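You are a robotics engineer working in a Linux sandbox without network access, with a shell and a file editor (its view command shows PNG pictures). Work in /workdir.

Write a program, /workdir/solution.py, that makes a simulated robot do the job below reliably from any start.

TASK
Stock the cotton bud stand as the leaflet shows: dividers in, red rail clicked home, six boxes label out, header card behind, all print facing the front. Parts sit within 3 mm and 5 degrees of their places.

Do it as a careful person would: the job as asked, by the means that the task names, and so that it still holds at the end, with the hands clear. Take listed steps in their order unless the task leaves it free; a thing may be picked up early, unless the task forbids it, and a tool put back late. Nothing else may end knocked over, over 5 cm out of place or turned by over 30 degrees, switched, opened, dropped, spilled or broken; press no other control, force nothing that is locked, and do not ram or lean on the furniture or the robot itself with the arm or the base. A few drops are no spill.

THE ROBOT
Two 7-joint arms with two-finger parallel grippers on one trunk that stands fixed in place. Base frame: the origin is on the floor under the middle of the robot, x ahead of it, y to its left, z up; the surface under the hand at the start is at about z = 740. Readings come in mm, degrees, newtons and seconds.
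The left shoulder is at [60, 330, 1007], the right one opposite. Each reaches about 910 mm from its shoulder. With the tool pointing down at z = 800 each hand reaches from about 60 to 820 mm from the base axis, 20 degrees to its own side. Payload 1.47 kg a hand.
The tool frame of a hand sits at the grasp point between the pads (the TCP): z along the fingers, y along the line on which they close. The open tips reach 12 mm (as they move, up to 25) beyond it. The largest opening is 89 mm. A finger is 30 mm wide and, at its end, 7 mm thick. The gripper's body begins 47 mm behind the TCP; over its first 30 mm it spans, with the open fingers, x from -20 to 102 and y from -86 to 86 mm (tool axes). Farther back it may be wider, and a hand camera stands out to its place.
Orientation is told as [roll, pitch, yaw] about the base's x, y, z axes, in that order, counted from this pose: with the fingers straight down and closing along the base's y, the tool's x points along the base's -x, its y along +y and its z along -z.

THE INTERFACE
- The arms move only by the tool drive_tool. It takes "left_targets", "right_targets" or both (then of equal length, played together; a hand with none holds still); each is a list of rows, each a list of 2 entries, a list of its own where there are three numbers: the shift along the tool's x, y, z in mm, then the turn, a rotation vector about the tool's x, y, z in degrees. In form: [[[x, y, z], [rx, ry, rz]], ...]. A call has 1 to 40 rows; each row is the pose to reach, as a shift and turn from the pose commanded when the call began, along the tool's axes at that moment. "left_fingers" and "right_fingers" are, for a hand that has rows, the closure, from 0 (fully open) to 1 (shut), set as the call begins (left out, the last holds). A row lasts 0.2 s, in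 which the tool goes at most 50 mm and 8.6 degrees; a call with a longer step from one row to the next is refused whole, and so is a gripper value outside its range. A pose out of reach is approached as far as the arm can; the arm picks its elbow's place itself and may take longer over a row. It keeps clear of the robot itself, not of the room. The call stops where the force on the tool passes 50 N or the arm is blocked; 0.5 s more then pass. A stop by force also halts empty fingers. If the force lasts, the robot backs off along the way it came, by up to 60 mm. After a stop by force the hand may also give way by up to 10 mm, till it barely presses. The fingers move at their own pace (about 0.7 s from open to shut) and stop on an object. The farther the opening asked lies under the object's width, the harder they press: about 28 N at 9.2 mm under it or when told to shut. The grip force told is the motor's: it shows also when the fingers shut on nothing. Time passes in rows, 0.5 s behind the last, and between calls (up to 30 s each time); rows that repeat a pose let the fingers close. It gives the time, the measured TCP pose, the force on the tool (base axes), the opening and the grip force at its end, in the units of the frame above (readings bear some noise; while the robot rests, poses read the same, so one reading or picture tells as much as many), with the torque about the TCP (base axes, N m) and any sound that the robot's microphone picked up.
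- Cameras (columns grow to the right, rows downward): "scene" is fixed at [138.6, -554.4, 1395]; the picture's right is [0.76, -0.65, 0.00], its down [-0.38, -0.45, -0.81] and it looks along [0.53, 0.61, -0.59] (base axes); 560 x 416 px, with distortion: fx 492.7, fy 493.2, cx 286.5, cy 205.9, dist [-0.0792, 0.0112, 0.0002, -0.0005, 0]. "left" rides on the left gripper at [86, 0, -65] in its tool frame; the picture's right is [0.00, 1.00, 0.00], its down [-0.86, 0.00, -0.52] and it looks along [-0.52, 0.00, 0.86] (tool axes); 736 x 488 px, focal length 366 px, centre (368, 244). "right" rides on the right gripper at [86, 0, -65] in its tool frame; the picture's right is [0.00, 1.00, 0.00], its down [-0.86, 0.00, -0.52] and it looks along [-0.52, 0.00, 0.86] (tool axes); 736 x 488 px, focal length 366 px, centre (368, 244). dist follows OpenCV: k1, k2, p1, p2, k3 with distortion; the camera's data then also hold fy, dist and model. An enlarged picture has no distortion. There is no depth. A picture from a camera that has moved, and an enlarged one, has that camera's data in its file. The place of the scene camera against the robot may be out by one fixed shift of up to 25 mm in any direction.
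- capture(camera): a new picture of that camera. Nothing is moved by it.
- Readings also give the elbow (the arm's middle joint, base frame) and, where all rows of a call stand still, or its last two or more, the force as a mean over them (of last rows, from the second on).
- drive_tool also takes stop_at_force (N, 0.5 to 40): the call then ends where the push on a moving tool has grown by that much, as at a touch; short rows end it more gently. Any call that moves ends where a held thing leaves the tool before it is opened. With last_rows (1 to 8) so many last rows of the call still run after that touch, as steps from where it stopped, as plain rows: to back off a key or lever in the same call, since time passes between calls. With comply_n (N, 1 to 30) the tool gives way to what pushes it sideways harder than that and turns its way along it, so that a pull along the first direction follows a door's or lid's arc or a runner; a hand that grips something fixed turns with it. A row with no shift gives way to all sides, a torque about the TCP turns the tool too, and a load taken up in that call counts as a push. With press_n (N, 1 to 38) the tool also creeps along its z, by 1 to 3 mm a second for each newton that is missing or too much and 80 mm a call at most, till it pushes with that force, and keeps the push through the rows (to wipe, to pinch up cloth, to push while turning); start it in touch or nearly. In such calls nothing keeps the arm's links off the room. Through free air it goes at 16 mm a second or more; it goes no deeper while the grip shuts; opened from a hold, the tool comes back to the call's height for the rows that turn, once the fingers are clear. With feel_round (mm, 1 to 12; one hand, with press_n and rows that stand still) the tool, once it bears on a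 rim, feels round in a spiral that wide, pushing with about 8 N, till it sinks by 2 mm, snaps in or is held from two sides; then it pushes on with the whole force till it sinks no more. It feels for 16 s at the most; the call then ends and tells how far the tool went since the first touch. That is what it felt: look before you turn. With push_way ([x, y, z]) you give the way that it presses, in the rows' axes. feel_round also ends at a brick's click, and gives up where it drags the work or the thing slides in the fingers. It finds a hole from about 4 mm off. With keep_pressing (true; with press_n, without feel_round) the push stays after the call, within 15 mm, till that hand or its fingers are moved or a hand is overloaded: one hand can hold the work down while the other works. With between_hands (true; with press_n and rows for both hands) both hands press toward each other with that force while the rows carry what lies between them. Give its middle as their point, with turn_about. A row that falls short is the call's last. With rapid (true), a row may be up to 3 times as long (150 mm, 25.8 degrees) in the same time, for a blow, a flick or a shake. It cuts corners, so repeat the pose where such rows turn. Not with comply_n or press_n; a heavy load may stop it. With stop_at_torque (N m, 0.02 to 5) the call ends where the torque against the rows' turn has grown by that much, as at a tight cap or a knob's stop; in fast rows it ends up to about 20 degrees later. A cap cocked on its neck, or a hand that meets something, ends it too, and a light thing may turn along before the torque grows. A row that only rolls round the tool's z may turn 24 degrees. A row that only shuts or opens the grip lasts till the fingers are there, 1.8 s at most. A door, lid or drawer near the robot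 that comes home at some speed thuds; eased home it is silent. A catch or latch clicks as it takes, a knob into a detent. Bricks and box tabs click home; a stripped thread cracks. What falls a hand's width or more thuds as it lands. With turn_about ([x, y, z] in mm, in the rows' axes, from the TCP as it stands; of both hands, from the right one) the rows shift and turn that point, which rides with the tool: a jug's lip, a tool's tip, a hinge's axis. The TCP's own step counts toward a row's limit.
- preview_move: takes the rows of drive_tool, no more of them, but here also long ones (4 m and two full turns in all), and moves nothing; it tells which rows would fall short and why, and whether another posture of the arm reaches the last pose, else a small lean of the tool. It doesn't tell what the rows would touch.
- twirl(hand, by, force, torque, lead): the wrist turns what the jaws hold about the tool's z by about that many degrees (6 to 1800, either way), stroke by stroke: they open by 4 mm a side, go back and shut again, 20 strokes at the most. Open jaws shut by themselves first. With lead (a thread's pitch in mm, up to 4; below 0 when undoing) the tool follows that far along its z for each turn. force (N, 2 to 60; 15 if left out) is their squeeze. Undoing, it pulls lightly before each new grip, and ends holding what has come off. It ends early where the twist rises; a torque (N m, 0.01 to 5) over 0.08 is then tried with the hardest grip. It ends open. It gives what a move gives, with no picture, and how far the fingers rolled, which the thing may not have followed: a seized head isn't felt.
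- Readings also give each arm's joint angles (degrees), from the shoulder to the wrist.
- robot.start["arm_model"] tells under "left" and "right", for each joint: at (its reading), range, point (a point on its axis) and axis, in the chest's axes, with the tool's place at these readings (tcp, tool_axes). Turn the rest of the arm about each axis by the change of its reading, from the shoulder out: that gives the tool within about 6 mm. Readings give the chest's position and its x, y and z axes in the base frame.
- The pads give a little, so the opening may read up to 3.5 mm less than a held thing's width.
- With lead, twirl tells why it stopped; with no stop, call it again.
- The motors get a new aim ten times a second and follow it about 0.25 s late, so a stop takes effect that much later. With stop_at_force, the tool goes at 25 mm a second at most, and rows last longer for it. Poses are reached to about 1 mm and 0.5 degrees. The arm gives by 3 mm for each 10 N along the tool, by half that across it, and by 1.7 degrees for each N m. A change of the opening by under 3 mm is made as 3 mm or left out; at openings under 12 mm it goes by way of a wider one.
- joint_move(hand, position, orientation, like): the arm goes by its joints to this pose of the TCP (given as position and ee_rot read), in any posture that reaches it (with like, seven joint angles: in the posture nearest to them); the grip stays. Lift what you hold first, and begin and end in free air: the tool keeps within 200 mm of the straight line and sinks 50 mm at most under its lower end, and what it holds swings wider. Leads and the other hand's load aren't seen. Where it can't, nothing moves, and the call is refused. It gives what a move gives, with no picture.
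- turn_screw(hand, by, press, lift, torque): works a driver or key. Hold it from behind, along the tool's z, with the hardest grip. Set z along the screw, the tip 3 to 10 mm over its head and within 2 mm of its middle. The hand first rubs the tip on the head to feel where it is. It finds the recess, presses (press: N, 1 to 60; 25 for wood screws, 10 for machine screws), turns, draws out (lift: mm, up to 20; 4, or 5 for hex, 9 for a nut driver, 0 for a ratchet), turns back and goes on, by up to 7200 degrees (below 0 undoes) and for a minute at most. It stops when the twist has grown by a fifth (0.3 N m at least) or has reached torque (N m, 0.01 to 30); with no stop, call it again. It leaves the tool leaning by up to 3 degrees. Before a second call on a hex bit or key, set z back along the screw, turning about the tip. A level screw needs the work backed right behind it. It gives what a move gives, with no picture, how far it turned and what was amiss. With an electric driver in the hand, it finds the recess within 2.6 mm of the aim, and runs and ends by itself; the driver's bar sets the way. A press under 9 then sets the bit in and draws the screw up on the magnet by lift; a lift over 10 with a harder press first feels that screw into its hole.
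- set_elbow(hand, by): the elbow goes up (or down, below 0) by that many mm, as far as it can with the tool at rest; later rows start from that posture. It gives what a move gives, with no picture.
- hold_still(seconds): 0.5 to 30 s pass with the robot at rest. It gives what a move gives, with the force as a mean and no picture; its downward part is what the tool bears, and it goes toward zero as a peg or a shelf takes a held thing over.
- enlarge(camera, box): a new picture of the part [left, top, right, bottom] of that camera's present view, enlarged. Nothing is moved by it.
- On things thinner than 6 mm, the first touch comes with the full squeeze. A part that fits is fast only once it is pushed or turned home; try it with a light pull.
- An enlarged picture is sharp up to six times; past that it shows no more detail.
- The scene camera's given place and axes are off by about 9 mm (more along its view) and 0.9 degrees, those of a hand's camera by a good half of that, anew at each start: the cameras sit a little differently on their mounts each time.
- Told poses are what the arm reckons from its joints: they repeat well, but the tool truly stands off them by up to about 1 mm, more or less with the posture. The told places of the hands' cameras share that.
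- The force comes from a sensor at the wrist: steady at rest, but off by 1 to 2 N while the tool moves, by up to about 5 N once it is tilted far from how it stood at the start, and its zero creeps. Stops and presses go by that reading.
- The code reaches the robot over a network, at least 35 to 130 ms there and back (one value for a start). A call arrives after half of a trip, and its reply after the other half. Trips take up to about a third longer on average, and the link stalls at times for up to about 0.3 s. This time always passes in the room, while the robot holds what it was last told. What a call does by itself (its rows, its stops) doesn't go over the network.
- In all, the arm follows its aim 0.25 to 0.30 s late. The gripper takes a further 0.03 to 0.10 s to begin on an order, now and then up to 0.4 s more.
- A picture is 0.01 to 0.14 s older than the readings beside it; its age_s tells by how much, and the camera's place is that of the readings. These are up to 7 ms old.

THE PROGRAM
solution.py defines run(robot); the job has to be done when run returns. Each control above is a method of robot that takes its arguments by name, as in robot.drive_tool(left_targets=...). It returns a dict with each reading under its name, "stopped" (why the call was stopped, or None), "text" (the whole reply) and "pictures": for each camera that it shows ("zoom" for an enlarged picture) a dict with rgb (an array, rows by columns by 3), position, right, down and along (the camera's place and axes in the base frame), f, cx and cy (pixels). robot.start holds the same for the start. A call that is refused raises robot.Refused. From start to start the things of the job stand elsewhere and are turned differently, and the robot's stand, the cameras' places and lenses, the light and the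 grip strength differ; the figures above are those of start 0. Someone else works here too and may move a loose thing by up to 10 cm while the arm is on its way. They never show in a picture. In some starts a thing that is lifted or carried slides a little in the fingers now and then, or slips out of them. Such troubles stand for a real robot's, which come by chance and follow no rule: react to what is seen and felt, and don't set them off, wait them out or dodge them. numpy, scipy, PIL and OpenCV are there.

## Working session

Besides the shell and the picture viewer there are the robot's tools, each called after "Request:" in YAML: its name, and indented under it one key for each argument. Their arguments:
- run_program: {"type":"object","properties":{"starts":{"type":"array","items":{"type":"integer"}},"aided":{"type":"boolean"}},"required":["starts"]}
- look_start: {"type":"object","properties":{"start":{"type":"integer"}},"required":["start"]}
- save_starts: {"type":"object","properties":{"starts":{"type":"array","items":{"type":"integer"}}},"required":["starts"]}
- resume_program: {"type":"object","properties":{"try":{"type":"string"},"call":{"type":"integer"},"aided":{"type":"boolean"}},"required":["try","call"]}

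Start 0 reads:
time_s: 0.0
left_position: [417.2, 199.2, 1031.8]
left_ee_rot: [0.0, 0.0, 0.0]
left_wrist_force: [0.0, 0.0, 0.0]
left_ft_torque: [0.0, 0.0, 0.0]
left_grip_width: 88.7
left_grip_force: 0.1
left_joint angles: [75.4, -28.9, -44.9, 124.6, -20.5, 77.6, -141.2]
left_elbow: [68.1, 445.2, 1281.0]
right_position: [384.2, -77.4, 1099.1]
right_ee_rot: [0.0, 0.0, 0.0]
right_wrist_force: [0.0, 0.0, 0.0]
right_ft_torque: [0.0, 0.0, 0.0]
right_grip_width: 88.7
right_grip_force: 0.0
right_joint angles: [42.5, -12.9, -3.9, 108.8, -0.9, 84.1, -141.3]
right_elbow: [51.9, -342.1, 1303.8]
chest position: [0.0, -0.2, 1006.9]
chest axes: [[1.0, 0.0004, 0.0], [-0.0004, 1.0, 0.0], [0.0, 0.0, 1.0]]
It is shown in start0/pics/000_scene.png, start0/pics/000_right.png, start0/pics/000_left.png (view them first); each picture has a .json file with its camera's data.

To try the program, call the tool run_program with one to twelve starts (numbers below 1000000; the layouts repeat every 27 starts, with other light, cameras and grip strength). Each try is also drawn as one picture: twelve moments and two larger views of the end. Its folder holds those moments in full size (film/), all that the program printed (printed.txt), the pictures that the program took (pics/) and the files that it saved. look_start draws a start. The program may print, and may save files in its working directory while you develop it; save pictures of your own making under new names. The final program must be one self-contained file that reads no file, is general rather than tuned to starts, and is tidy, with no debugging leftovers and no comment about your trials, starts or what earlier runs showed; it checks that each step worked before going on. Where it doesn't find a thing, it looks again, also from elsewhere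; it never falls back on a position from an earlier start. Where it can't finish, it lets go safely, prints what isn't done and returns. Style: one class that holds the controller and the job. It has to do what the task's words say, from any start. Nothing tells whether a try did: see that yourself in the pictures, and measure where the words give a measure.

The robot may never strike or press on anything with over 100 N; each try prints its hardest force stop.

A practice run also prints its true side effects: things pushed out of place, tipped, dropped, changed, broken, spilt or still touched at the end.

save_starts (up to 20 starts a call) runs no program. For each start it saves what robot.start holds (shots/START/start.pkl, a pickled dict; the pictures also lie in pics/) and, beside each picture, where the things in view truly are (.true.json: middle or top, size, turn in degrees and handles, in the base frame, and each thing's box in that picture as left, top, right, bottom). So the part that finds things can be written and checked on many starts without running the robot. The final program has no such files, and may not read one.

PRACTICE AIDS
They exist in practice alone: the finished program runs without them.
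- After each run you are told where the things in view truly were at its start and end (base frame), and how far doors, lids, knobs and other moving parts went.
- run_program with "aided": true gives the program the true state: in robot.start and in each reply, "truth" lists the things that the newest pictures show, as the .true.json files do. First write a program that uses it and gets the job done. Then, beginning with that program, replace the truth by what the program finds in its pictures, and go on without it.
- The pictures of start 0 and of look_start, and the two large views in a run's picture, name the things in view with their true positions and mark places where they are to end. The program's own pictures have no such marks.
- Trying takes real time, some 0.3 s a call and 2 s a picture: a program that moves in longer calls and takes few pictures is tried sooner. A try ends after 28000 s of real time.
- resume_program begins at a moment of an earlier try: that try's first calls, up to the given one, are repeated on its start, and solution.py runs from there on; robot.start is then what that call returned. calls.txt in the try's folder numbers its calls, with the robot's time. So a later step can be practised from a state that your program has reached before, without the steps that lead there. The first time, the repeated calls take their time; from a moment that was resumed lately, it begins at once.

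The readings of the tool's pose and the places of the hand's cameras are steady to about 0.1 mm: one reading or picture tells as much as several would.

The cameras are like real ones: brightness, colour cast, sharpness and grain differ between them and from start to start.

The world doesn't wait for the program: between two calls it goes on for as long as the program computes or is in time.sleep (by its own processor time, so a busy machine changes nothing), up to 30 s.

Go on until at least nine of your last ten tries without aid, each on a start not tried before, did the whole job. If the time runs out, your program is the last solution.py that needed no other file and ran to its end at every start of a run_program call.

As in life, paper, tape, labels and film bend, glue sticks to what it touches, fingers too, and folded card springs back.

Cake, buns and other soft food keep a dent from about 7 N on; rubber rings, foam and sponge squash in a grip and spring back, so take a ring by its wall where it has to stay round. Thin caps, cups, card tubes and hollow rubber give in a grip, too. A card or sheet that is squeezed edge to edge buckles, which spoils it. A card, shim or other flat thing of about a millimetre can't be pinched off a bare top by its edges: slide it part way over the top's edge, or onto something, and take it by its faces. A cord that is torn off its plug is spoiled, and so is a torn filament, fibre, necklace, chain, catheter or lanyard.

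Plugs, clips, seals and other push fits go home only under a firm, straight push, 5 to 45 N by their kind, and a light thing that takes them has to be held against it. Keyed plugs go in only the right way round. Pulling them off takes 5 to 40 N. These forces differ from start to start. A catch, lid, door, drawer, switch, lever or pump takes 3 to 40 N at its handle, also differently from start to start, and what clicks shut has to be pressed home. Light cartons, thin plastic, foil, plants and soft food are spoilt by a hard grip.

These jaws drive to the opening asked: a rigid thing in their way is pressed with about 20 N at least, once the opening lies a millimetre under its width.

```bash
cd /workdir; ls -laR . | head -50; cat start0/pics/*.json; nproc; free -g; python3 -c "import sys,cv2,scipy,numpy;print(sys.version,cv2.__version__,scipy.__version__,numpy.__version__)"
```

```text
.:
total 16
drwxr-xr-x  4 agent agent 4096 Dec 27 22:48 .
drwxr-xr-x 22 root  root  4096 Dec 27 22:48 ..
drwxr-xr-x  2 agent agent 4096 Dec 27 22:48 pics
drwxr-xr-x  3 agent agent 4096 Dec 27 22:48 start0

./pics:
total 8
drwxr-xr-x 2 agent agent 4096 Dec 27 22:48 .
drwxr-xr-x 4 agent agent 4096 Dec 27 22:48 ..

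./start0:
total 12
drwxr-xr-x 3 agent agent 4096 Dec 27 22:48 .
drwxr-xr-x 4 agent agent 4096 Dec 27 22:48 ..
drwxr-xr-x 2 agent agent 4096 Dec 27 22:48 pics

./start0/pics:
total 1308
drwxr-xr-x 2 agent agent   4096 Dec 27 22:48 .
drwxr-xr-x 3 agent agent   4096 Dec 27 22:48 ..
-rw-r--r-- 1 agent agent    195 Jan  1  1970 000_left.json
-rw-r--r-- 1 agent agent 494484 Jan  1  1970 000_left.png
-rw-r--r-- 1 agent agent    195 Jan  1  1970 000_right.json
-rw-r--r-- 1 agent agent 464380 Jan  1  1970 000_right.png
-rw-r--r-- 1 agent agent    276 Jan  1  1970 000_scene.json
-rw-r--r-- 1 agent agent 354299 Jan  1  1970 000_scene.png
{"position": [331.7, 199.1, 1096.3], "right": [-0.0003, 1.0, -0.0011], "down": [0.8562, 0.0008, 0.5166], "along": [0.5166, -0.0008, -0.8562], "f": 366.3, "cx": 368.0, "cy": 244.0, "age_s": 0.026}{"position": [297.0, -76.7, 1163.1], "right": [-0.0003, 1.0, -0.0012], "down": [0.8564, 0.0009, 0.5164], "along": [0.5165, -0.0009, -0.8564], "f": 366.3, "cx": 368.0, "cy": 244.0, "age_s": 0.019}{"position": [138.6, -554.4, 1395.0], "right": [0.7588, -0.6513, 0.0], "down": [-0.3821, -0.4452, -0.8098], "along": [0.5274, 0.6145, -0.5867], "f": 492.7, "cx": 286.5, "cy": 205.9, "fy": 493.2, "dist": [-0.0792, 0.0112, 0.0002, -0.0005, 0], "model": "radial", "age_s": 0.019}2
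               total        used        free      shared  buff/cache   available
Mem:               3           0           3           0           0           3
Swap:              0           0           0
3.13.15 (main, Aug  5 2026, 12:25:43) [GCC 15.3.0] 4.12.0 1.16.1 2.3.5
```

View /workdir/start0/pics/000_scene.png

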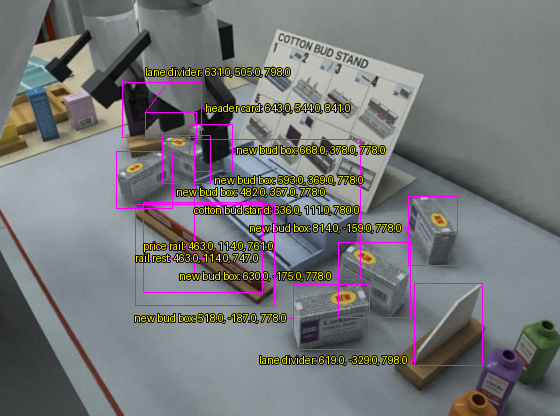

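View /workdir/start0/pics/000_right.png

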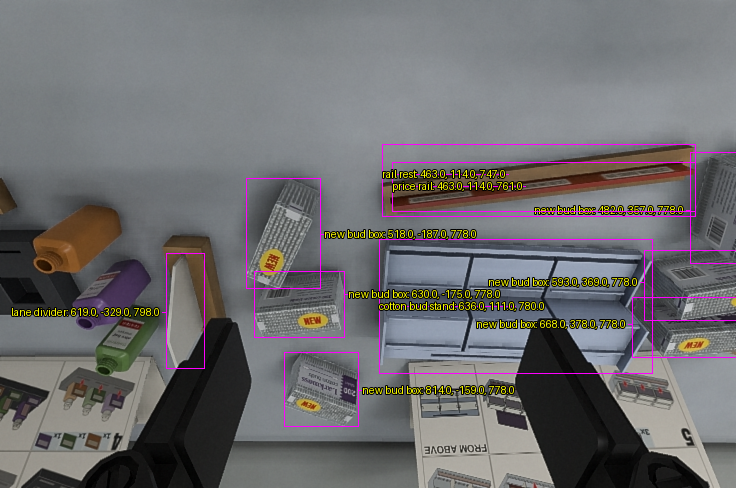

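View /workdir/start0/pics/000_left.png

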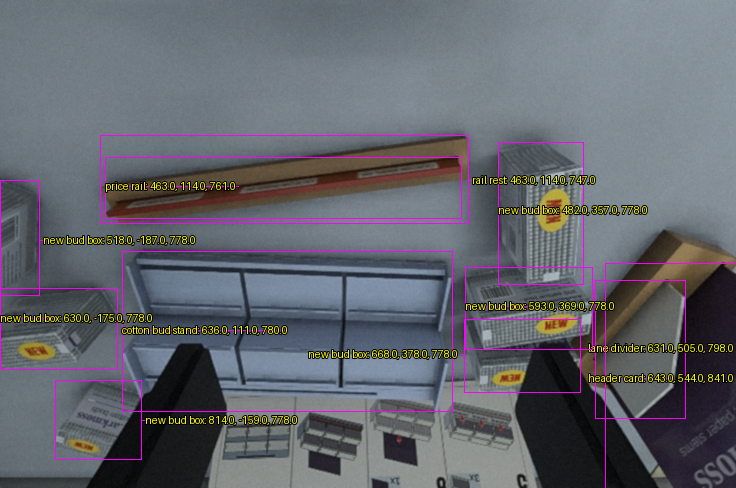

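Request:
save_starts:
  starts: [0,1,2,3,4,5,6,7,8,9,10,11,12,13,14,15,16,17,18,19]

```text
shots/0: start.pkl, pics/000_scene.true.json, pics/000_right.true.json, pics/000_left.true.json
shots/1: start.pkl, pics/000_scene.true.json, pics/000_right.true.json, pics/000_left.true.json
shots/2: start.pkl, pics/000_scene.true.json, pics/000_right.true.json, pics/000_left.true.json
shots/3: start.pkl, pics/000_scene.true.json, pics/000_right.true.json, pics/000_left.true.json
shots/4: start.pkl, pics/000_scene.true.json, pics/000_right.true.json, pics/000_left.true.json
shots/5: start.pkl, pics/000_scene.true.json, pics/000_right.true.json, pics/000_left.true.json
shots/6: start.pkl, pics/000_scene.true.json, pics/000_right.true.json, pics/000_left.true.json
shots/7: start.pkl, pics/000_scene.true.json, pics/000_right.true.json, pics/000_left.true.json
shots/8: start.pkl, pics/000_scene.true.json, pics/000_right.true.json, pics/000_left.true.json
shots/9: start.pkl, pics/000_scene.true.json, pics/000_right.true.json, pics/000_left.true.json
shots/10: start.pkl, pics/000_scene.true.json, pics/000_right.true.json, pics/000_left.true.json
shots/11: start.pkl, pics/000_scene.true.json, pics/000_right.true.json, pics/000_left.true.json
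shots/12: start.pkl, pics/000_scene.true.json, pics/000_right.true.json, pics/000_left.true.json
shots/13: start.pkl, pics/000_scene.true.json, pics/000_right.true.json, pics/000_left.true.json
shots/14: start.pkl, pics/000_scene.true.json, pics/000_right.true.json, pics/000_left.true.json
shots/15: start.pkl, pics/000_scene.true.json, pics/000_right.true.json, pics/000_left.true.json
shots/16: start.pkl, pics/000_scene.true.json, pics/000_right.true.json, pics/000_left.true.json
shots/17: start.pkl, pics/000_scene.true.json, pics/000_right.true.json, pics/000_left.true.json
shots/18: start.pkl, pics/000_scene.true.json, pics/000_right.true.json, pics/000_left.true.json
shots/19: start.pkl, pics/000_scene.true.json, pics/000_right.true.json, pics/000_left.true.json
```

Request:
look_start:
  start: 1

```text
time_s: 0.0
left_position: [339.0, 617.5, 1109.4]
left_ee_rot: [0.0, 0.0, 0.0]
left_wrist_force: [0.0, 0.0, 0.0]
left_ft_torque: [0.0, 0.0, 0.0]
left_grip_width: 88.8
left_grip_force: 0.1
left_joint angles: [-32.1, -14.9, -11.6, 108.7, -3.0, 86.0, 136.9]
left_elbow: [33.0, 325.0, 1303.0]
right_position: [445.8, -124.2, 1049.2]
right_ee_rot: [0.0, 0.0, 0.0]
right_wrist_force: [0.0, 0.0, 0.0]
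right_ft_torque: [0.0, 0.0, 0.0]
right_grip_width: 88.8
right_grip_force: 0.0
right_joint angles: [45.3, -8.5, -16.0, 112.3, -2.4, 75.9, -149.9]
right_elbow: [75.1, -335.9, 1304.0]
chest position: [0.0, 0.1, 1007.0]
chest axes: [[1.0, 0.0, 0.0], [0.0, 1.0, 0.0], [0.0, 0.0, 1.0]]
pictures: runs/002_start1/pics/000_scene.png, runs/002_start1/pics/000_right.png, runs/002_start1/pics/000_left.png
```

```bash
cd /workdir; ls -R shots/0 runs; cat shots/0/pics/000_scene.true.json; echo; python3 -c "
import pickle
d=pickle.load(open('shots/0/start.pkl','rb'))
for k,v in d.items():
    if k=='pictures':
        for c,p in v.items(): print(c,{a:(b.shape if a=='rgb' else b) for a,b in p.items()})
    else: print(k,repr(v))
"
```

```text
runs:
002_start1

runs/002_start1:
pics

runs/002_start1/pics:
000_left.json
000_left.png
000_right.json
000_right.png
000_scene.json
000_scene.png

shots/0:
pics
start.pkl

shots/0/pics:
000_left.json
000_left.png
000_left.true.json
000_right.json
000_right.png
000_right.true.json
000_scene.json
000_scene.png
000_scene.true.json
{"time_s": 0.0, "things": [{"name": "cotton bud stand", "centre": [636.0, 111.0, 780.0], "size": [349.0, 161.0, 80.0], "yaw": -93.0, "tilt": 0, "foot_top_z": [740.0, 820.0], "box": [194, 139, 360, 279]}, {"name": "lane divider", "centre": [631.0, 505.0, 798.0], "size": [127.0, 4.0, 105.0], "yaw": -17.0, "tilt": 0, "foot_top_z": [746.0, 851.0], "box": [145, 112, 196, 141]}, {"name": "lane divider", "centre": [619.0, -329.0, 798.0], "size": [127.0, 4.0, 105.0], "yaw": -3.0, "tilt": 0, "foot_top_z": [746.0, 851.0], "box": [414, 283, 482, 365]}, {"name": "header card", "centre": [643.0, 544.0, 841.0], "size": [200.0, 4.0, 190.0], "yaw": -17.0, "tilt": 1, "foot_top_z": [746.0, 936.0], "box": [122, 82, 201, 137]}, {"name": "new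 bud box", "centre": [482.0, 357.0, 778.0], "size": [107.0, 43.0, 76.0], "yaw": -167.0, "tilt": 0, "foot_top_z": [740.0, 816.0], "box": [116, 151, 172, 208]}, {"name": "new bud box", "centre": [593.0, 369.0, 778.0], "size": [107.0, 43.0, 76.0], "yaw": 103.0, "tilt": 0, "foot_top_z": [740.0, 816.0], "box": [162, 135, 210, 183]}, {"name": "new bud box", "centre": [668.0, 378.0, 778.0], "size": [107.0, 43.0, 76.0], "yaw": -84.0, "tilt": 0, "foot_top_z": [740.0, 816.0], "box": [189, 124, 232, 171]}, {"name": "new bud box", "centre": [518.0, -187.0, 778.0], "size": [107.0, 43.0, 76.0], "yaw": -27.0, "tilt": 0, "foot_top_z": [740.0, 816.0], "box": [293, 284, 369, 349]}, {"name": "new bud box", "centre": [630.0, -175.0, 778.0], "size": [107.0, 43.0, 76.0], "yaw": 98.0, "tilt": 0, "foot_top_z": [740.0, 816.0], "box": [338, 242, 410, 317]}, {"name": "new bud box", "centre": [814.0, -159.0, 778.0], "size": [107.0, 43.0, 76.0], "yaw": -120.0, "tilt": 0, "foot_top_z": [740.0, 816.0], "box": [408, 196, 457, 265]}, {"name": "price rail", "centre": [463.0, 114.0, 761.0], "size": [338.0, 6.0, 32.0], "yaw": -82.0, "tilt": 0, "foot_top_z": [745.0, 777.0], "box": [143, 202, 262, 292]}, {"name": "rail rest", "centre": [463.0, 114.0, 747.0], "size": [360.0, 40.0, 14.0], "yaw": -82.0, "tilt": 0, "foot_top_z": [740.0, 754.0], "box": [135, 204, 274, 305]}]}
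stopped None
text 'time_s: 0.0\nleft_position: [417.2, 199.2, 1031.8]\nleft_ee_rot: [0.0, 0.0, 0.0]\nleft_wrist_force: [0.0, 0.0, 0.0]\nleft_ft_torque: [0.0, 0.0, 0.0]\nleft_grip_width: 88.7\nleft_grip_force: 0.1\nleft_joint angles: [75.4, -28.9, -44.9, 124.6, -20.5, 77.6, -141.2]\nleft_elbow: [68.1, 445.2, 1281.0]\nright_position: [384.2, -77.4, 1099.1]\nright_ee_rot: [0.0, 0.0, 0.0]\nright_wrist_force: [0.0, 0.0, 0.0]\nright_ft_torque: [0.0, 0.0, 0.0]\nright_grip_width: 88.7\nright_grip_force: 0.0\nright_joint angles: [42.5, -12.9, -3.9, 108.8, -0.9, 84.1, -141.3]\nright_elbow: [51.9, -342.1, 1303.8]\nchest position: [0.0, -0.2, 1006.9]\nchest axes: [[1.0, 0.0004, 0.0], [-0.0004, 1.0, 0.0], [0.0, 0.0, 1.0]]'
time_s 0.0
left_position [417.2, 199.2, 1031.8]
left_ee_rot [0.0, 0.0, 0.0]
left_wrist_force [0.0, 0.0, 0.0]
left_ft_torque [0.0, 0.0, 0.0]
left_grip_width 88.7
left_grip_force 0.1
left_joint angles [75.4, -28.9, -44.9, 124.6, -20.5, 77.6, -141.2]
left_elbow [68.1, 445.2, 1281.0]
right_position [384.2, -77.4, 1099.1]
right_ee_rot [0.0, 0.0, 0.0]
right_wrist_force [0.0, 0.0, 0.0]
right_ft_torque [0.0, 0.0, 0.0]
right_grip_width 88.7
right_grip_force 0.0
right_joint angles [42.5, -12.9, -3.9, 108.8, -0.9, 84.1, -141.3]
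right_elbow [51.9, -342.1, 1303.8]
chest position [0.0, -0.2, 1006.9]
chest axes [[1.0, 0.0004, 0.0], [-0.0004, 1.0, 0.0], [0.0, 0.0, 1.0]]
scene {'position': array([ 138.6, -554.4, 1395. ]), 'right': array([ 0.7588, -0.6513,  0.    ]), 'down': array([-0.3821, -0.4452, -0.8098]), 'along': array([ 0.5274,  0.6145, -0.5867]), 'f': 492.7, 'cx': 286.5, 'cy': 205.9, 'fy': 493.2, 'dist': array([-0.0792,  0.0112,  0.0002, -0.0005,  0.    ]), 'model': 'radial', 'age_s': 0.019, 'rgb': (416, 560, 3)}
right {'position': array([ 297. ,  -76.7, 1163.1]), 'right': array([-3.0e-04,  1.0e+00, -1.2e-03]), 'down': array([0.8564, 0.0009, 0.5164]), 'along': array([ 0.5165, -0.0009, -0.8564]), 'f': 366.3, 'cx': 368.0, 'cy': 244.0, 'age_s': 0.019, 'rgb': (488, 736, 3)}
left {'position': array([ 331.7,  199.1, 1096.3]), 'right': array([-3.0e-04,  1.0e+00, -1.1e-03]), 'down': array([8.562e-01, 8.000e-04, 5.166e-01]), 'along': array([ 5.166e-01, -8.000e-04, -8.562e-01]), 'f': 366.3, 'cx': 368.0, 'cy': 244.0, 'age_s': 0.026, 'rgb': (488, 736, 3)}
arm_model {'left': {'at': [75.36, -28.89, -44.95, 124.57, -20.45, 77.56, -141.19], 'range': [[-175.0, 175.0], [-116.0, 118.0], [-175.0, 175.0], [-3.0, 181.0], [-175.0, 175.0], [-95.0, 178.0], [-175.0, 175.0]], 'point': [[60.0, 330.0, 0.0], [60.0, 330.0, 0.0], [24.2, 467.0, 256.5], [68.3, 444.9, 274.5], [358.1, 246.6, 271.7], [358.1, 246.6, 271.7], [417.4, 198.9, 174.7]], 'axis': [[0.0, 0.0, -1.0], [0.9676, 0.2527, 0.0], [0.1221, -0.4674, -0.8756], [0.5285, 0.7773, -0.3413], [-0.761, 0.612, 0.2153], [0.6267, 0.7793, 0.0], [-0.0002, 0.0002, 1.0]], 'slides': [False, False, False, False, False, False, False], 'tcp': [417.4, 198.9, 24.9], 'tool_axes': [[-1.0, -0.0001, -0.0002], [-0.0001, 1.0, -0.0002], [0.0002, -0.0002, -1.0]]}, 'right': {'at': [42.49, -12.85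, -3.95, 108.77, -0.89, 84.07, -141.27], 'range': [[-175.0, 175.0], [-116.0, 118.0], [-175.0, 175.0], [-3.0, 181.0], [-175.0, 175.0], [-95.0, 178.0], [-175.0, 175.0]], 'point': [[60.0, -330.0, 0.0], [60.0, -330.0, 0.0], [11.9, -374.0, 285.7], [52.0, -342.2, 297.3], [324.8, -125.0, 338.9], [324.8, -125.0, 338.9], [384.1, -77.4, 241.9]], 'axis': [[0.0, 0.0, 1.0], [-0.6755, 0.7374, 0.0], [-0.164, -0.1503, 0.9749], [-0.6244, 0.781, 0.0153], [0.7759, 0.6223, -0.1037], [-0.6257, 0.7801, -0.0002], [-0.0001, -0.0003, -1.0]], 'slides': [False, False, False, False, False, False, False], 'tcp': [384.1, -77.5, 92.1], 'tool_axes': [[-1.0, -0.0001, 0.0001], [-0.0001, 1.0, -0.0003], [-0.0001, -0.0003, -1.0]]}}
```

View /workdir/runs/002_start1/pics/000_scene.png

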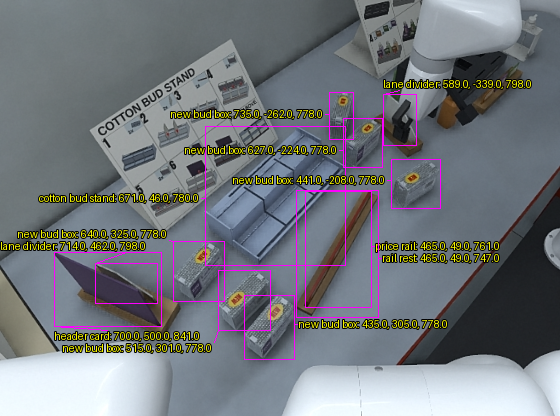

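Request:
save_starts:
  starts: [20,21,22,23,24,25,26,27,28,29,30,31,32,33,34,35,36,37,38,39]

```text
shots/20: start.pkl, pics/000_scene.true.json, pics/000_right.true.json, pics/000_left.true.json
shots/21: start.pkl, pics/000_scene.true.json, pics/000_right.true.json, pics/000_left.true.json
shots/22: start.pkl, pics/000_scene.true.json, pics/000_right.true.json, pics/000_left.true.json
shots/23: start.pkl, pics/000_scene.true.json, pics/000_right.true.json, pics/000_left.true.json
shots/24: start.pkl, pics/000_scene.true.json, pics/000_right.true.json, pics/000_left.true.json
shots/25: start.pkl, pics/000_scene.true.json, pics/000_right.true.json, pics/000_left.true.json
shots/26: start.pkl, pics/000_scene.true.json, pics/000_right.true.json, pics/000_left.true.json
shots/27: start.pkl, pics/000_scene.true.json, pics/000_right.true.json, pics/000_left.true.json
shots/28: start.pkl, pics/000_scene.true.json, pics/000_right.true.json, pics/000_left.true.json
shots/29: start.pkl, pics/000_scene.true.json, pics/000_right.true.json, pics/000_left.true.json
shots/30: start.pkl, pics/000_scene.true.json, pics/000_right.true.json, pics/000_left.true.json
shots/31: start.pkl, pics/000_scene.true.json, pics/000_right.true.json, pics/000_left.true.json
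shots/32: start.pkl, pics/000_scene.true.json, pics/000_right.true.json, pics/000_left.true.json
shots/33: start.pkl, pics/000_scene.true.json, pics/000_right.true.json, pics/000_left.true.json
shots/34: start.pkl, pics/000_scene.true.json, pics/000_right.true.json, pics/000_left.true.json
shots/35: start.pkl, pics/000_scene.true.json, pics/000_right.true.json, pics/000_left.true.json
shots/36: start.pkl, pics/000_scene.true.json, pics/000_right.true.json, pics/000_left.true.json
shots/37: start.pkl, pics/000_scene.true.json, pics/000_right.true.json, pics/000_left.true.json
shots/38: start.pkl, pics/000_scene.true.json, pics/000_right.true.json, pics/000_left.true.json
shots/39: start.pkl, pics/000_scene.true.json, pics/000_right.true.json, pics/000_left.true.json
```

```bash
cd /workdir; cat > tab.py <<'E'
import json,pickle,sys,glob
for s in range(int(sys.argv[1]),int(sys.argv[2])):
    d=pickle.load(open(f'shots/{s}/start.pkl','rb'))
    T={}
    for c in ['scene','left','right']:
        for t in json.load(open(f'shots/{s}/pics/000_{c}.true.json'))['things']:
            T[(t['name'],tuple(t['centre']))]=t
    print('==',s,'L',d['left_position'],d['left_ee_rot'],'R',d['right_position'],d['right_ee_rot'],'cam',d['pictures']['scene']['position'],d['pictures']['scene']['rgb'].shape,d['pictures']['left']['rgb'].shape,d['pictures']['left']['f'], d['chest position'])
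    for k,t in sorted(T.items()):
        print('   ',t['name'],t['centre'],t['size'],t['yaw'],t['tilt'],t['foot_top_z'])
E
python3 tab.py 0 12
```

```text
== 0 L [417.2, 199.2, 1031.8] [0.0, 0.0, 0.0] R [384.2, -77.4, 1099.1] [0.0, 0.0, 0.0] cam [ 138.6 -554.4 1395. ] (416, 560, 3) (488, 736, 3) 366.3 [0.0, -0.2, 1006.9]
    cotton bud stand [636.0, 111.0, 780.0] [349.0, 161.0, 80.0] -93.0 0 [740.0, 820.0]
    header card [643.0, 544.0, 841.0] [200.0, 4.0, 190.0] -17.0 1 [746.0, 936.0]
    lane divider [619.0, -329.0, 798.0] [127.0, 4.0, 105.0] -3.0 0 [746.0, 851.0]
    lane divider [631.0, 505.0, 798.0] [127.0, 4.0, 105.0] -17.0 0 [746.0, 851.0]
    new bud box [482.0, 357.0, 778.0] [107.0, 43.0, 76.0] -167.0 0 [740.0, 816.0]
    new bud box [518.0, -187.0, 778.0] [107.0, 43.0, 76.0] -27.0 0 [740.0, 816.0]
    new bud box [593.0, 369.0, 778.0] [107.0, 43.0, 76.0] 103.0 0 [740.0, 816.0]
    new bud box [630.0, -175.0, 778.0] [107.0, 43.0, 76.0] 98.0 0 [740.0, 816.0]
    new bud box [668.0, 378.0, 778.0] [107.0, 43.0, 76.0] -84.0 0 [740.0, 816.0]
    new bud box [814.0, -159.0, 778.0] [107.0, 43.0, 76.0] -120.0 0 [740.0, 816.0]
    price rail [463.0, 114.0, 761.0] [338.0, 6.0, 32.0] -82.0 0 [745.0, 777.0]
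    rail rest [463.0, 114.0, 747.0] [360.0, 40.0, 14.0] -82.0 0 [740.0, 754.0]
== 1 L [339.0, 617.5, 1109.4] [0.0, 0.0, 0.0] R [445.8, -124.2, 1049.2] [0.0, 0.0, 0.0] cam [ 128.2  520.9 1719.1] (416, 560, 3) (488, 736, 3) 366.3 [0.0, 0.1, 1007.0]
    cotton bud stand [671.0, 46.0, 780.0] [349.0, 161.0, 80.0] -84.0 0 [740.0, 820.0]
    header card [700.0, 500.0, 841.0] [200.0, 4.0, 190.0] 21.0 1 [746.0, 936.0]
    lane divider [589.0, -339.0, 798.0] [127.0, 4.0, 105.0] -13.0 0 [746.0, 851.0]
    lane divider [714.0, 462.0, 798.0] [127.0, 4.0, 105.0] 21.0 0 [746.0, 851.0]
    large wash carton [400.0, 728.0, 807.0] [44.0, 44.0, 135.0] -96.0 0 [740.0, 875.0]
    new bud box [435.0, 305.0, 778.0] [107.0, 43.0, 76.0] -82.0 0 [740.0, 816.0]
    new bud box [441.0, -208.0, 778.0] [107.0, 43.0, 76.0] 80.0 0 [740.0, 816.0]
    new bud box [515.0, 301.0, 778.0] [107.0, 43.0, 76.0] 92.0 0 [740.0, 816.0]
    new bud box [627.0, -224.0, 778.0] [107.0, 43.0, 76.0] -86.0 0 [740.0, 816.0]
    new bud box [640.0, 325.0, 778.0] [107.0, 43.0, 76.0] -79.0 0 [740.0, 816.0]
    new bud box [735.0, -262.0, 778.0] [107.0, 43.0, 76.0] -59.0 0 [740.0, 816.0]
    price card [290.0, 730.0, 776.0] [70.0, 3.0, 62.0] 180.0 0 [745.0, 807.0]
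    price card rest [290.0, 730.0, 751.0] [90.0, 40.0, 22.0] -180.0 0 [740.0, 762.0]
    price rail [465.0, 49.0, 761.0] [338.0, 6.0, 32.0] -75.0 0 [745.0, 777.0]
    rail rest [465.0, 49.0, 747.0] [360.0, 40.0, 14.0] -75.0 0 [740.0, 754.0]
    small cream carton [500.0, 730.0, 785.0] [66.0, 40.0, 90.0] -177.0 0 [740.0, 830.0]
== 2 L [326.1, 629.5, 1087.7] [0.0, 0.0, 0.0] R [381.2, -90.2, 1076.5] [0.0, 0.0, 0.0] cam [ 341.5  730.2 1684.3] (416, 560, 3) (488, 736, 3) 366.3 [-0.1, 0.2, 1007.1]
    cotton bud stand [692.0, 91.0, 780.0] [349.0, 161.0, 80.0] -96.0 0 [740.0, 820.0]
    header card [602.0, 532.0, 841.0] [200.0, 4.0, 190.0] -14.0 1 [746.0, 936.0]
    lane divider [593.0, 492.0, 798.0] [127.0, 4.0, 105.0] -14.0 0 [746.0, 851.0]
    lane divider [631.0, -330.0, 798.0] [127.0, 4.0, 105.0] -21.0 0 [746.0, 851.0]
    large wash carton [400.0, 778.0, 807.0] [44.0, 44.0, 135.0] -96.0 0 [740.0, 875.0]
    new bud box [428.0, 302.0, 778.0] [107.0, 43.0, 76.0] -77.0 0 [740.0, 816.0]
    new bud box [454.0, -168.0, 778.0] [107.0, 43.0, 76.0] 84.0 0 [740.0, 816.0]
    new bud box [564.0, -189.0, 778.0] [107.0, 43.0, 76.0] -127.0 0 [740.0, 816.0]
    new bud box [609.0, 367.0, 778.0] [107.0, 43.0, 76.0] 101.0 0 [740.0, 816.0]
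    new bud box [685.0, -173.0, 778.0] [107.0, 43.0, 76.0] -139.0 0 [740.0, 816.0]
    new bud box [753.0, 352.0, 778.0] [107.0, 43.0, 76.0] -95.0 0 [740.0, 816.0]
    price card [290.0, 780.0, 776.0] [70.0, 3.0, 62.0] -180.0 0 [745.0, 807.0]
    price card rest [290.0, 780.0, 751.0] [90.0, 40.0, 22.0] -180.0 0 [740.0, 762.0]
    price rail [527.0, 101.0, 761.0] [338.0, 6.0, 32.0] -84.0 0 [745.0, 777.0]
    rail rest [527.0, 101.0, 747.0] [360.0, 40.0, 14.0] -84.0 0 [740.0, 754.0]
    small cream carton [500.0, 780.0, 785.0] [66.0, 40.0, 90.0] -177.0 0 [740.0, 830.0]
== 3 L [451.2, 103.3, 1024.4] [0.0, 0.0, 0.1] R [478.4, -304.1, 1006.8] [0.0, 0.0, 0.0] cam [ 382.1 -607.  1602.1] (416, 560, 3) (488, 736, 3) 366.3 [0.1, -0.1, 1006.9]
    almond tester [520.0, -585.0, 792.0] [44.0, 44.0, 105.0] -10.0 0 [740.0, 845.0]
    cotton bud stand [633.0, -50.0, 780.0] [349.0, 161.0, 80.0] -89.0 0 [740.0, 820.0]
    divider rest [742.0, -439.0, 755.0] [150.0, 50.0, 30.0] -30.0 0 [740.0, 770.0]
    header card [674.0, 405.0, 841.0] [200.0, 4.0, 190.0] 16.0 1 [746.0, 936.0]
    lane divider [685.0, 366.0, 798.0] [127.0, 4.0, 105.0] 16.0 0 [746.0, 851.0]
    lane divider [742.0, -439.0, 798.0] [127.0, 4.0, 105.0] -30.0 0 [746.0, 851.0]
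    new bud box [476.0, 215.0, 778.0] [107.0, 43.0, 76.0] -83.0 0 [740.0, 816.0]
    new bud box [503.0, -302.0, 778.0] [107.0, 43.0, 76.0] 64.0 0 [740.0, 816.0]
    new bud box [563.0, 227.0, 778.0] [107.0, 43.0, 76.0] 72.0 0 [740.0, 816.0]
    new bud box [606.0, -354.0, 778.0] [107.0, 43.0, 76.0] -86.0 0 [740.0, 816.0]
    new bud box [695.0, -299.0, 778.0] [107.0, 43.0, 76.0] -109.0 0 [740.0, 816.0]
    new bud box [800.0, 216.0, 778.0] [107.0, 43.0, 76.0] 31.0 0 [740.0, 816.0]
    olive leaf tester [690.0, -585.0, 792.0] [44.0, 44.0, 105.0] -110.0 0 [740.0, 845.0]
    price rail [459.0, -37.0, 761.0] [338.0, 6.0, 32.0] -81.0 0 [745.0, 777.0]
    rail rest [459.0, -37.0, 747.0] [360.0, 40.0, 14.0] -81.0 0 [740.0, 754.0]
    wild fig tester [605.0, -575.0, 792.0] [44.0, 44.0, 105.0] -78.0 0 [740.0, 845.0]
== 4 L [406.0, 222.1, 1078.9] [0.0, -0.1, 0.1] R [374.7, -115.3, 1079.3] [0.0, 0.0, 0.0] cam [ 353.2 -650.2 1440.3] (416, 560, 3) (488, 736, 3) 366.3 [-0.0, -0.1, 1006.9]
    cotton bud stand [679.0, 33.0, 780.0] [349.0, 161.0, 80.0] -93.0 0 [740.0, 820.0]
    header card [727.0, 491.0, 841.0] [200.0, 4.0, 190.0] 26.0 1 [746.0, 936.0]
    lane divider [595.0, -375.0, 798.0] [127.0, 4.0, 105.0] 17.0 0 [746.0, 851.0]
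    lane divider [745.0, 455.0, 798.0] [127.0, 4.0, 105.0] 26.0 0 [746.0, 851.0]
    new bud box [470.0, -210.0, 778.0] [107.0, 43.0, 76.0] 62.0 0 [740.0, 816.0]
    new bud box [518.0, 348.0, 778.0] [107.0, 43.0, 76.0] -131.0 0 [740.0, 816.0]
    new bud box [586.0, -235.0, 778.0] [107.0, 43.0, 76.0] -81.0 0 [740.0, 816.0]
    new bud box [613.0, 289.0, 778.0] [107.0, 43.0, 76.0] 90.0 0 [740.0, 816.0]
    new bud box [739.0, -227.0, 778.0] [107.0, 43.0, 76.0] -72.0 0 [740.0, 816.0]
    new bud box [771.0, 316.0, 778.0] [107.0, 43.0, 76.0] -94.0 0 [740.0, 816.0]
    price rail [517.0, 72.0, 761.0] [338.0, 6.0, 32.0] -80.0 0 [745.0, 777.0]
    rail rest [517.0, 72.0, 747.0] [360.0, 40.0, 14.0] -80.0 0 [740.0, 754.0]
== 5 L [444.5, 295.7, 1001.4] [0.0, 0.0, 0.1] R [458.9, -57.3, 1001.9] [0.1, -0.1, 0.0] cam [  49.3 1052.6 2215.3] (416, 560, 3) (488, 736, 3) 366.3 [-0.0, -0.1, 1007.0]
    almond tester [520.0, -385.0, 792.0] [44.0, 44.0, 105.0] -10.0 0 [740.0, 845.0]
    card rest [650.0, 568.0, 755.0] [220.0, 75.0, 30.0] -4.0 0 [740.0, 770.0]
    cotton bud stand [655.0, 134.0, 780.0] [349.0, 161.0, 80.0] -95.0 0 [740.0, 820.0]
    divider rest [725.0, -267.0, 755.0] [150.0, 50.0, 30.0] -20.0 0 [740.0, 770.0]
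    header card [652.0, 589.0, 841.0] [200.0, 4.0, 190.0] -4.0 1 [746.0, 936.0]
    lane divider [649.0, 548.0, 798.0] [127.0, 4.0, 105.0] -4.0 0 [746.0, 851.0]
    lane divider [725.0, -267.0, 798.0] [127.0, 4.0, 105.0] -20.0 0 [746.0, 851.0]
    new bud box [477.0, -121.0, 778.0] [107.0, 43.0, 76.0] 59.0 0 [740.0, 816.0]
    new bud box [526.0, 424.0, 778.0] [107.0, 43.0, 76.0] -106.0 0 [740.0, 816.0]
    new bud box [615.0, -123.0, 778.0] [107.0, 43.0, 76.0] -106.0 0 [740.0, 816.0]
    new bud box [618.0, 440.0, 778.0] [107.0, 43.0, 76.0] 65.0 0 [740.0, 816.0]
    new bud box [709.0, -141.0, 778.0] [107.0, 43.0, 76.0] -68.0 0 [740.0, 816.0]
    new bud box [802.0, 391.0, 778.0] [107.0, 43.0, 76.0] -85.0 0 [740.0, 816.0]
    price rail [516.0, 140.0, 761.0] [338.0, 6.0, 32.0] -89.0 0 [745.0, 777.0]
    rail rest [516.0, 140.0, 747.0] [360.0, 40.0, 14.0] -89.0 0 [740.0, 754.0]
    wild fig tester [605.0, -375.0, 792.0] [44.0, 44.0, 105.0] -78.0 0 [740.0, 845.0]
== 6 L [413.3, 296.2, 1042.7] [0.2, -0.2, 0.1] R [368.6, -132.7, 1080.5] [0.0, 0.0, 0.0] cam [ 289.2  884.9 1438.2] (416, 560, 3) (488, 736, 3) 366.3 [-0.0, 0.2, 1007.0]
    almond tester [520.0, -435.0, 792.0] [44.0, 44.0, 105.0] -10.0 0 [740.0, 845.0]
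    card rest [519.0, 513.0, 755.0] [220.0, 75.0, 30.0] 13.0 0 [740.0, 770.0]
    cotton bud stand [656.0, 108.0, 780.0] [349.0, 161.0, 80.0] -97.0 0 [740.0, 820.0]
    divider rest [484.0, -268.0, 755.0] [150.0, 50.0, 30.0] 10.0 0 [740.0, 770.0]
    header card [514.0, 533.0, 841.0] [200.0, 4.0, 190.0] 13.0 1 [746.0, 936.0]
    lane divider [484.0, -268.0, 798.0] [127.0, 4.0, 105.0] 10.0 0 [746.0, 851.0]
    lane divider [524.0, 493.0, 798.0] [127.0, 4.0, 105.0] 13.0 0 [746.0, 851.0]
    new bud box [438.0, 358.0, 778.0] [107.0, 43.0, 76.0] -96.0 0 [740.0, 816.0]
    new bud box [461.0, -156.0, 778.0] [107.0, 43.0, 76.0] -162.0 0 [740.0, 816.0]
    new bud box [521.0, 367.0, 778.0] [107.0, 43.0, 76.0] 97.0 0 [740.0, 816.0]
    new bud box [615.0, -173.0, 778.0] [107.0, 43.0, 76.0] -93.0 0 [740.0, 816.0]
    new bud box [713.0, -176.0, 778.0] [107.0, 43.0, 76.0] 129.0 0 [740.0, 816.0]
    new bud box [832.0, 336.0, 778.0] [107.0, 43.0, 76.0] -93.0 0 [740.0, 816.0]
    price rail [494.0, 82.0, 761.0] [338.0, 6.0, 32.0] -83.0 0 [745.0, 777.0]
    rail rest [494.0, 82.0, 747.0] [360.0, 40.0, 14.0] -83.0 0 [740.0, 754.0]
== 7 L [411.4, 211.4, 1036.6] [0.2, 0.0, 0.0] R [437.7, -149.6, 1030.2] [-0.1, 0.1, 0.0] cam [ 379.   608.  1665.8] (416, 560, 3) (488, 736, 3) 366.3 [-0.1, 0.1, 1007.1]
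    almond tester [520.0, -435.0, 792.0] [44.0, 44.0, 105.0] -10.0 0 [740.0, 845.0]
    card rest [556.0, 501.0, 755.0] [220.0, 75.0, 30.0] -12.0 0 [740.0, 770.0]
    cotton bud stand [655.0, 117.0, 780.0] [349.0, 161.0, 80.0] -88.0 0 [740.0, 820.0]
    divider rest [544.0, -294.0, 755.0] [150.0, 50.0, 30.0] -15.0 0 [740.0, 770.0]
    header card [560.0, 522.0, 841.0] [200.0, 4.0, 190.0] -12.0 1 [746.0, 936.0]
    lane divider [544.0, -294.0, 798.0] [127.0, 4.0, 105.0] -15.0 0 [746.0, 851.0]
    lane divider [552.0, 482.0, 798.0] [127.0, 4.0, 105.0] -12.0 0 [746.0, 851.0]
    new bud box [501.0, 355.0, 778.0] [107.0, 43.0, 76.0] -177.0 0 [740.0, 816.0]
    new bud box [528.0, -150.0, 778.0] [107.0, 43.0, 76.0] 72.0 0 [740.0, 816.0]
    new bud box [613.0, 368.0, 778.0] [107.0, 43.0, 76.0] 96.0 0 [740.0, 816.0]
    new bud box [625.0, -179.0, 778.0] [107.0, 43.0, 76.0] -98.0 0 [740.0, 816.0]
    new bud box [705.0, 371.0, 778.0] [107.0, 43.0, 76.0] -82.0 0 [740.0, 816.0]
    new bud box [721.0, -192.0, 778.0] [107.0, 43.0, 76.0] -110.0 0 [740.0, 816.0]
    price rail [475.0, 104.0, 761.0] [338.0, 6.0, 32.0] -80.0 0 [745.0, 777.0]
    rail rest [475.0, 104.0, 747.0] [360.0, 40.0, 14.0] -80.0 0 [740.0, 754.0]
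    wild fig tester [605.0, -425.0, 792.0] [44.0, 44.0, 105.0] -78.0 0 [740.0, 845.0]
== 8 L [460.0, 243.9, 1016.0] [0.0, 0.0, 0.0] R [447.2, -119.5, 1057.7] [0.0, 0.0, 0.0] cam [ 448.6  695.9 1574. ] (416, 560, 3) (488, 736, 3) 366.3 [0.0, 0.1, 1007.1]
    almond tester [570.0, -435.0, 792.0] [44.0, 44.0, 105.0] -10.0 0 [740.0, 845.0]
    card rest [644.0, 518.0, 755.0] [220.0, 75.0, 30.0] 4.0 0 [740.0, 770.0]
    cotton bud stand [716.0, 98.0, 780.0] [349.0, 161.0, 80.0] -89.0 0 [740.0, 820.0]
    header card [643.0, 538.0, 841.0] [200.0, 4.0, 190.0] 4.0 1 [746.0, 936.0]
    lane divider [645.0, 498.0, 798.0] [127.0, 4.0, 105.0] 4.0 0 [746.0, 851.0]
    lane divider [743.0, -321.0, 798.0] [127.0, 4.0, 105.0] 30.0 0 [746.0, 851.0]
    new bud box [520.0, -152.0, 778.0] [107.0, 43.0, 76.0] 160.0 0 [740.0, 816.0]
    new bud box [541.0, 351.0, 778.0] [107.0, 43.0, 76.0] 114.0 0 [740.0, 816.0]
    new bud box [643.0, 353.0, 778.0] [107.0, 43.0, 76.0] 80.0 0 [740.0, 816.0]
    new bud box [667.0, -183.0, 778.0] [107.0, 43.0, 76.0] -101.0 0 [740.0, 816.0]
    new bud box [751.0, 372.0, 778.0] [107.0, 43.0, 76.0] -87.0 0 [740.0, 816.0]
    new bud box [852.0, -160.0, 778.0] [107.0, 43.0, 76.0] -115.0 0 [740.0, 816.0]
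    price rail [546.0, 94.0, 761.0] [338.0, 6.0, 32.0] -98.0 0 [745.0, 777.0]
    rail rest [546.0, 94.0, 747.0] [360.0, 40.0, 14.0] -98.0 0 [740.0, 754.0]
== 9 L [339.2, 616.5, 1089.6] [0.0, 0.0, 0.0] R [421.2, -191.8, 1043.8] [0.0, 0.0, -0.1] cam [ 239.   632.7 1708.9] (416, 560, 3) (488, 736, 3) 366.3 [0.0, -0.2, 1006.9]
    cotton bud stand [686.0, 44.0, 780.0] [349.0, 161.0, 80.0] -88.0 0 [740.0, 820.0]
    divider rest [610.0, -355.0, 755.0] [150.0, 50.0, 30.0] -12.0 0 [740.0, 770.0]
    header card [735.0, 474.0, 841.0] [200.0, 4.0, 190.0] 3.0 1 [746.0, 936.0]
    lane divider [610.0, -355.0, 798.0] [127.0, 4.0, 105.0] -12.0 0 [746.0, 851.0]
    lane divider [737.0, 434.0, 798.0] [127.0, 4.0, 105.0] 3.0 0 [746.0, 851.0]
    large wash carton [400.0, 728.0, 807.0] [44.0, 44.0, 135.0] -96.0 0 [740.0, 875.0]
    new bud box [482.0, -251.0, 778.0] [107.0, 43.0, 76.0] 95.0 0 [740.0, 816.0]
    new bud box [547.0, 346.0, 778.0] [107.0, 43.0, 76.0] -90.0 0 [740.0, 816.0]
    new bud box [617.0, 316.0, 778.0] [107.0, 43.0, 76.0] 92.0 0 [740.0, 816.0]
    new bud box [619.0, -223.0, 778.0] [107.0, 43.0, 76.0] -91.0 0 [740.0, 816.0]
    new bud box [773.0, -283.0, 778.0] [107.0, 43.0, 76.0] -8.0 0 [740.0, 816.0]
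    new bud box [774.0, 312.0, 778.0] [107.0, 43.0, 76.0] -81.0 0 [740.0, 816.0]
    price card [290.0, 730.0, 776.0] [70.0, 3.0, 62.0] -180.0 0 [745.0, 807.0]
    price card rest [290.0, 730.0, 751.0] [90.0, 40.0, 22.0] -180.0 0 [740.0, 762.0]
    price rail [476.0, 50.0, 761.0] [338.0, 6.0, 32.0] -96.0 0 [745.0, 777.0]
    small cream carton [500.0, 730.0, 785.0] [66.0, 40.0, 90.0] -177.0 0 [740.0, 830.0]
== 10 L [411.8, 211.2, 1085.1] [0.0, 0.0, 0.1] R [451.8, -665.9, 1006.5] [0.0, -0.1, 0.0] cam [ 326.7 -765.5 1642.9] (416, 560, 3) (488, 736, 3) 366.3 [0.0, -0.1, 1007.1]
    almond tester [520.0, -485.0, 792.0] [44.0, 44.0, 105.0] -10.0 0 [740.0, 845.0]
    almond ticket [480.0, -635.0, 771.0] [60.0, 3.0, 52.0] -90.0 0 [745.0, 797.0]
    cotton bud stand [669.0, 41.0, 780.0] [349.0, 161.0, 80.0] -100.0 0 [740.0, 820.0]
    header card [583.0, 474.0, 841.0] [200.0, 4.0, 190.0] 11.0 1 [746.0, 936.0]
    lane divider [590.0, 435.0, 798.0] [127.0, 4.0, 105.0] 11.0 0 [746.0, 851.0]
    lane divider [678.0, -368.0, 798.0] [127.0, 4.0, 105.0] 26.0 0 [746.0, 851.0]
    new bud box [441.0, 340.0, 778.0] [107.0, 43.0, 76.0] 24.0 0 [740.0, 816.0]
    new bud box [485.0, -210.0, 778.0] [107.0, 43.0, 76.0] 70.0 0 [740.0, 816.0]
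    new bud box [572.0, 311.0, 778.0] [107.0, 43.0, 76.0] 64.0 0 [740.0, 816.0]
    new bud box [618.0, -235.0, 778.0] [107.0, 43.0, 76.0] -108.0 0 [740.0, 816.0]
    new bud box [703.0, 302.0, 778.0] [107.0, 43.0, 76.0] -93.0 0 [740.0, 816.0]
    new bud box [725.0, -226.0, 778.0] [107.0, 43.0, 76.0] -95.0 0 [740.0, 816.0]
    price rail [465.0, 61.0, 761.0] [338.0, 6.0, 32.0] -92.0 0 [745.0, 777.0]
    tester stand [595.0, -710.0, 757.0] [290.0, 124.0, 34.0] -90.0 0 [740.0, 774.0]
    ticket rest [480.0, -710.0, 751.0] [240.0, 40.0, 22.0] -90.0 0 [740.0, 762.0]
    wild fig ticket [480.0, -710.0, 771.0] [60.0, 3.0, 52.0] -90.0 0 [745.0, 797.0]
== 11 L [392.4, 245.5, 1108.8] [0.0, 0.0, 0.0] R [373.8, -116.9, 1100.2] [-0.1, 0.0, 0.1] cam [  -34.5 -1200.9  1745. ] (416, 560, 3) (488, 736, 3) 366.3 [-0.3, -0.1, 1007.0]
    cotton bud stand [700.0, 94.0, 780.0] [349.0, 161.0, 80.0] -89.0 0 [740.0, 820.0]
    header card [729.0, 519.0, 841.0] [200.0, 4.0, 190.0] -3.0 1 [746.0, 936.0]
    lane divider [725.0, -326.0, 798.0] [127.0, 4.0, 105.0] -16.0 0 [746.0, 851.0]
    lane divider [727.0, 478.0, 798.0] [127.0, 4.0, 105.0] -3.0 0 [746.0, 851.0]
    new bud box [416.0, -131.0, 778.0] [107.0, 43.0, 76.0] 75.0 0 [740.0, 816.0]
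    new bud box [450.0, 272.0, 778.0] [107.0, 43.0, 76.0] -94.0 0 [740.0, 816.0]
    new bud box [599.0, -180.0, 778.0] [107.0, 43.0, 76.0] -75.0 0 [740.0, 816.0]
    new bud box [625.0, 356.0, 778.0] [107.0, 43.0, 76.0] 96.0 0 [740.0, 816.0]
    new bud box [770.0, 352.0, 778.0] [107.0, 43.0, 76.0] -86.0 0 [740.0, 816.0]
    new bud box [785.0, -187.0, 778.0] [107.0, 43.0, 76.0] -21.0 0 [740.0, 816.0]
    price rail [534.0, 111.0, 761.0] [338.0, 6.0, 32.0] -96.0 0 [745.0, 777.0]
    rail rest [534.0, 111.0, 747.0] [360.0, 40.0, 14.0] -96.0 0 [740.0, 754.0]
```

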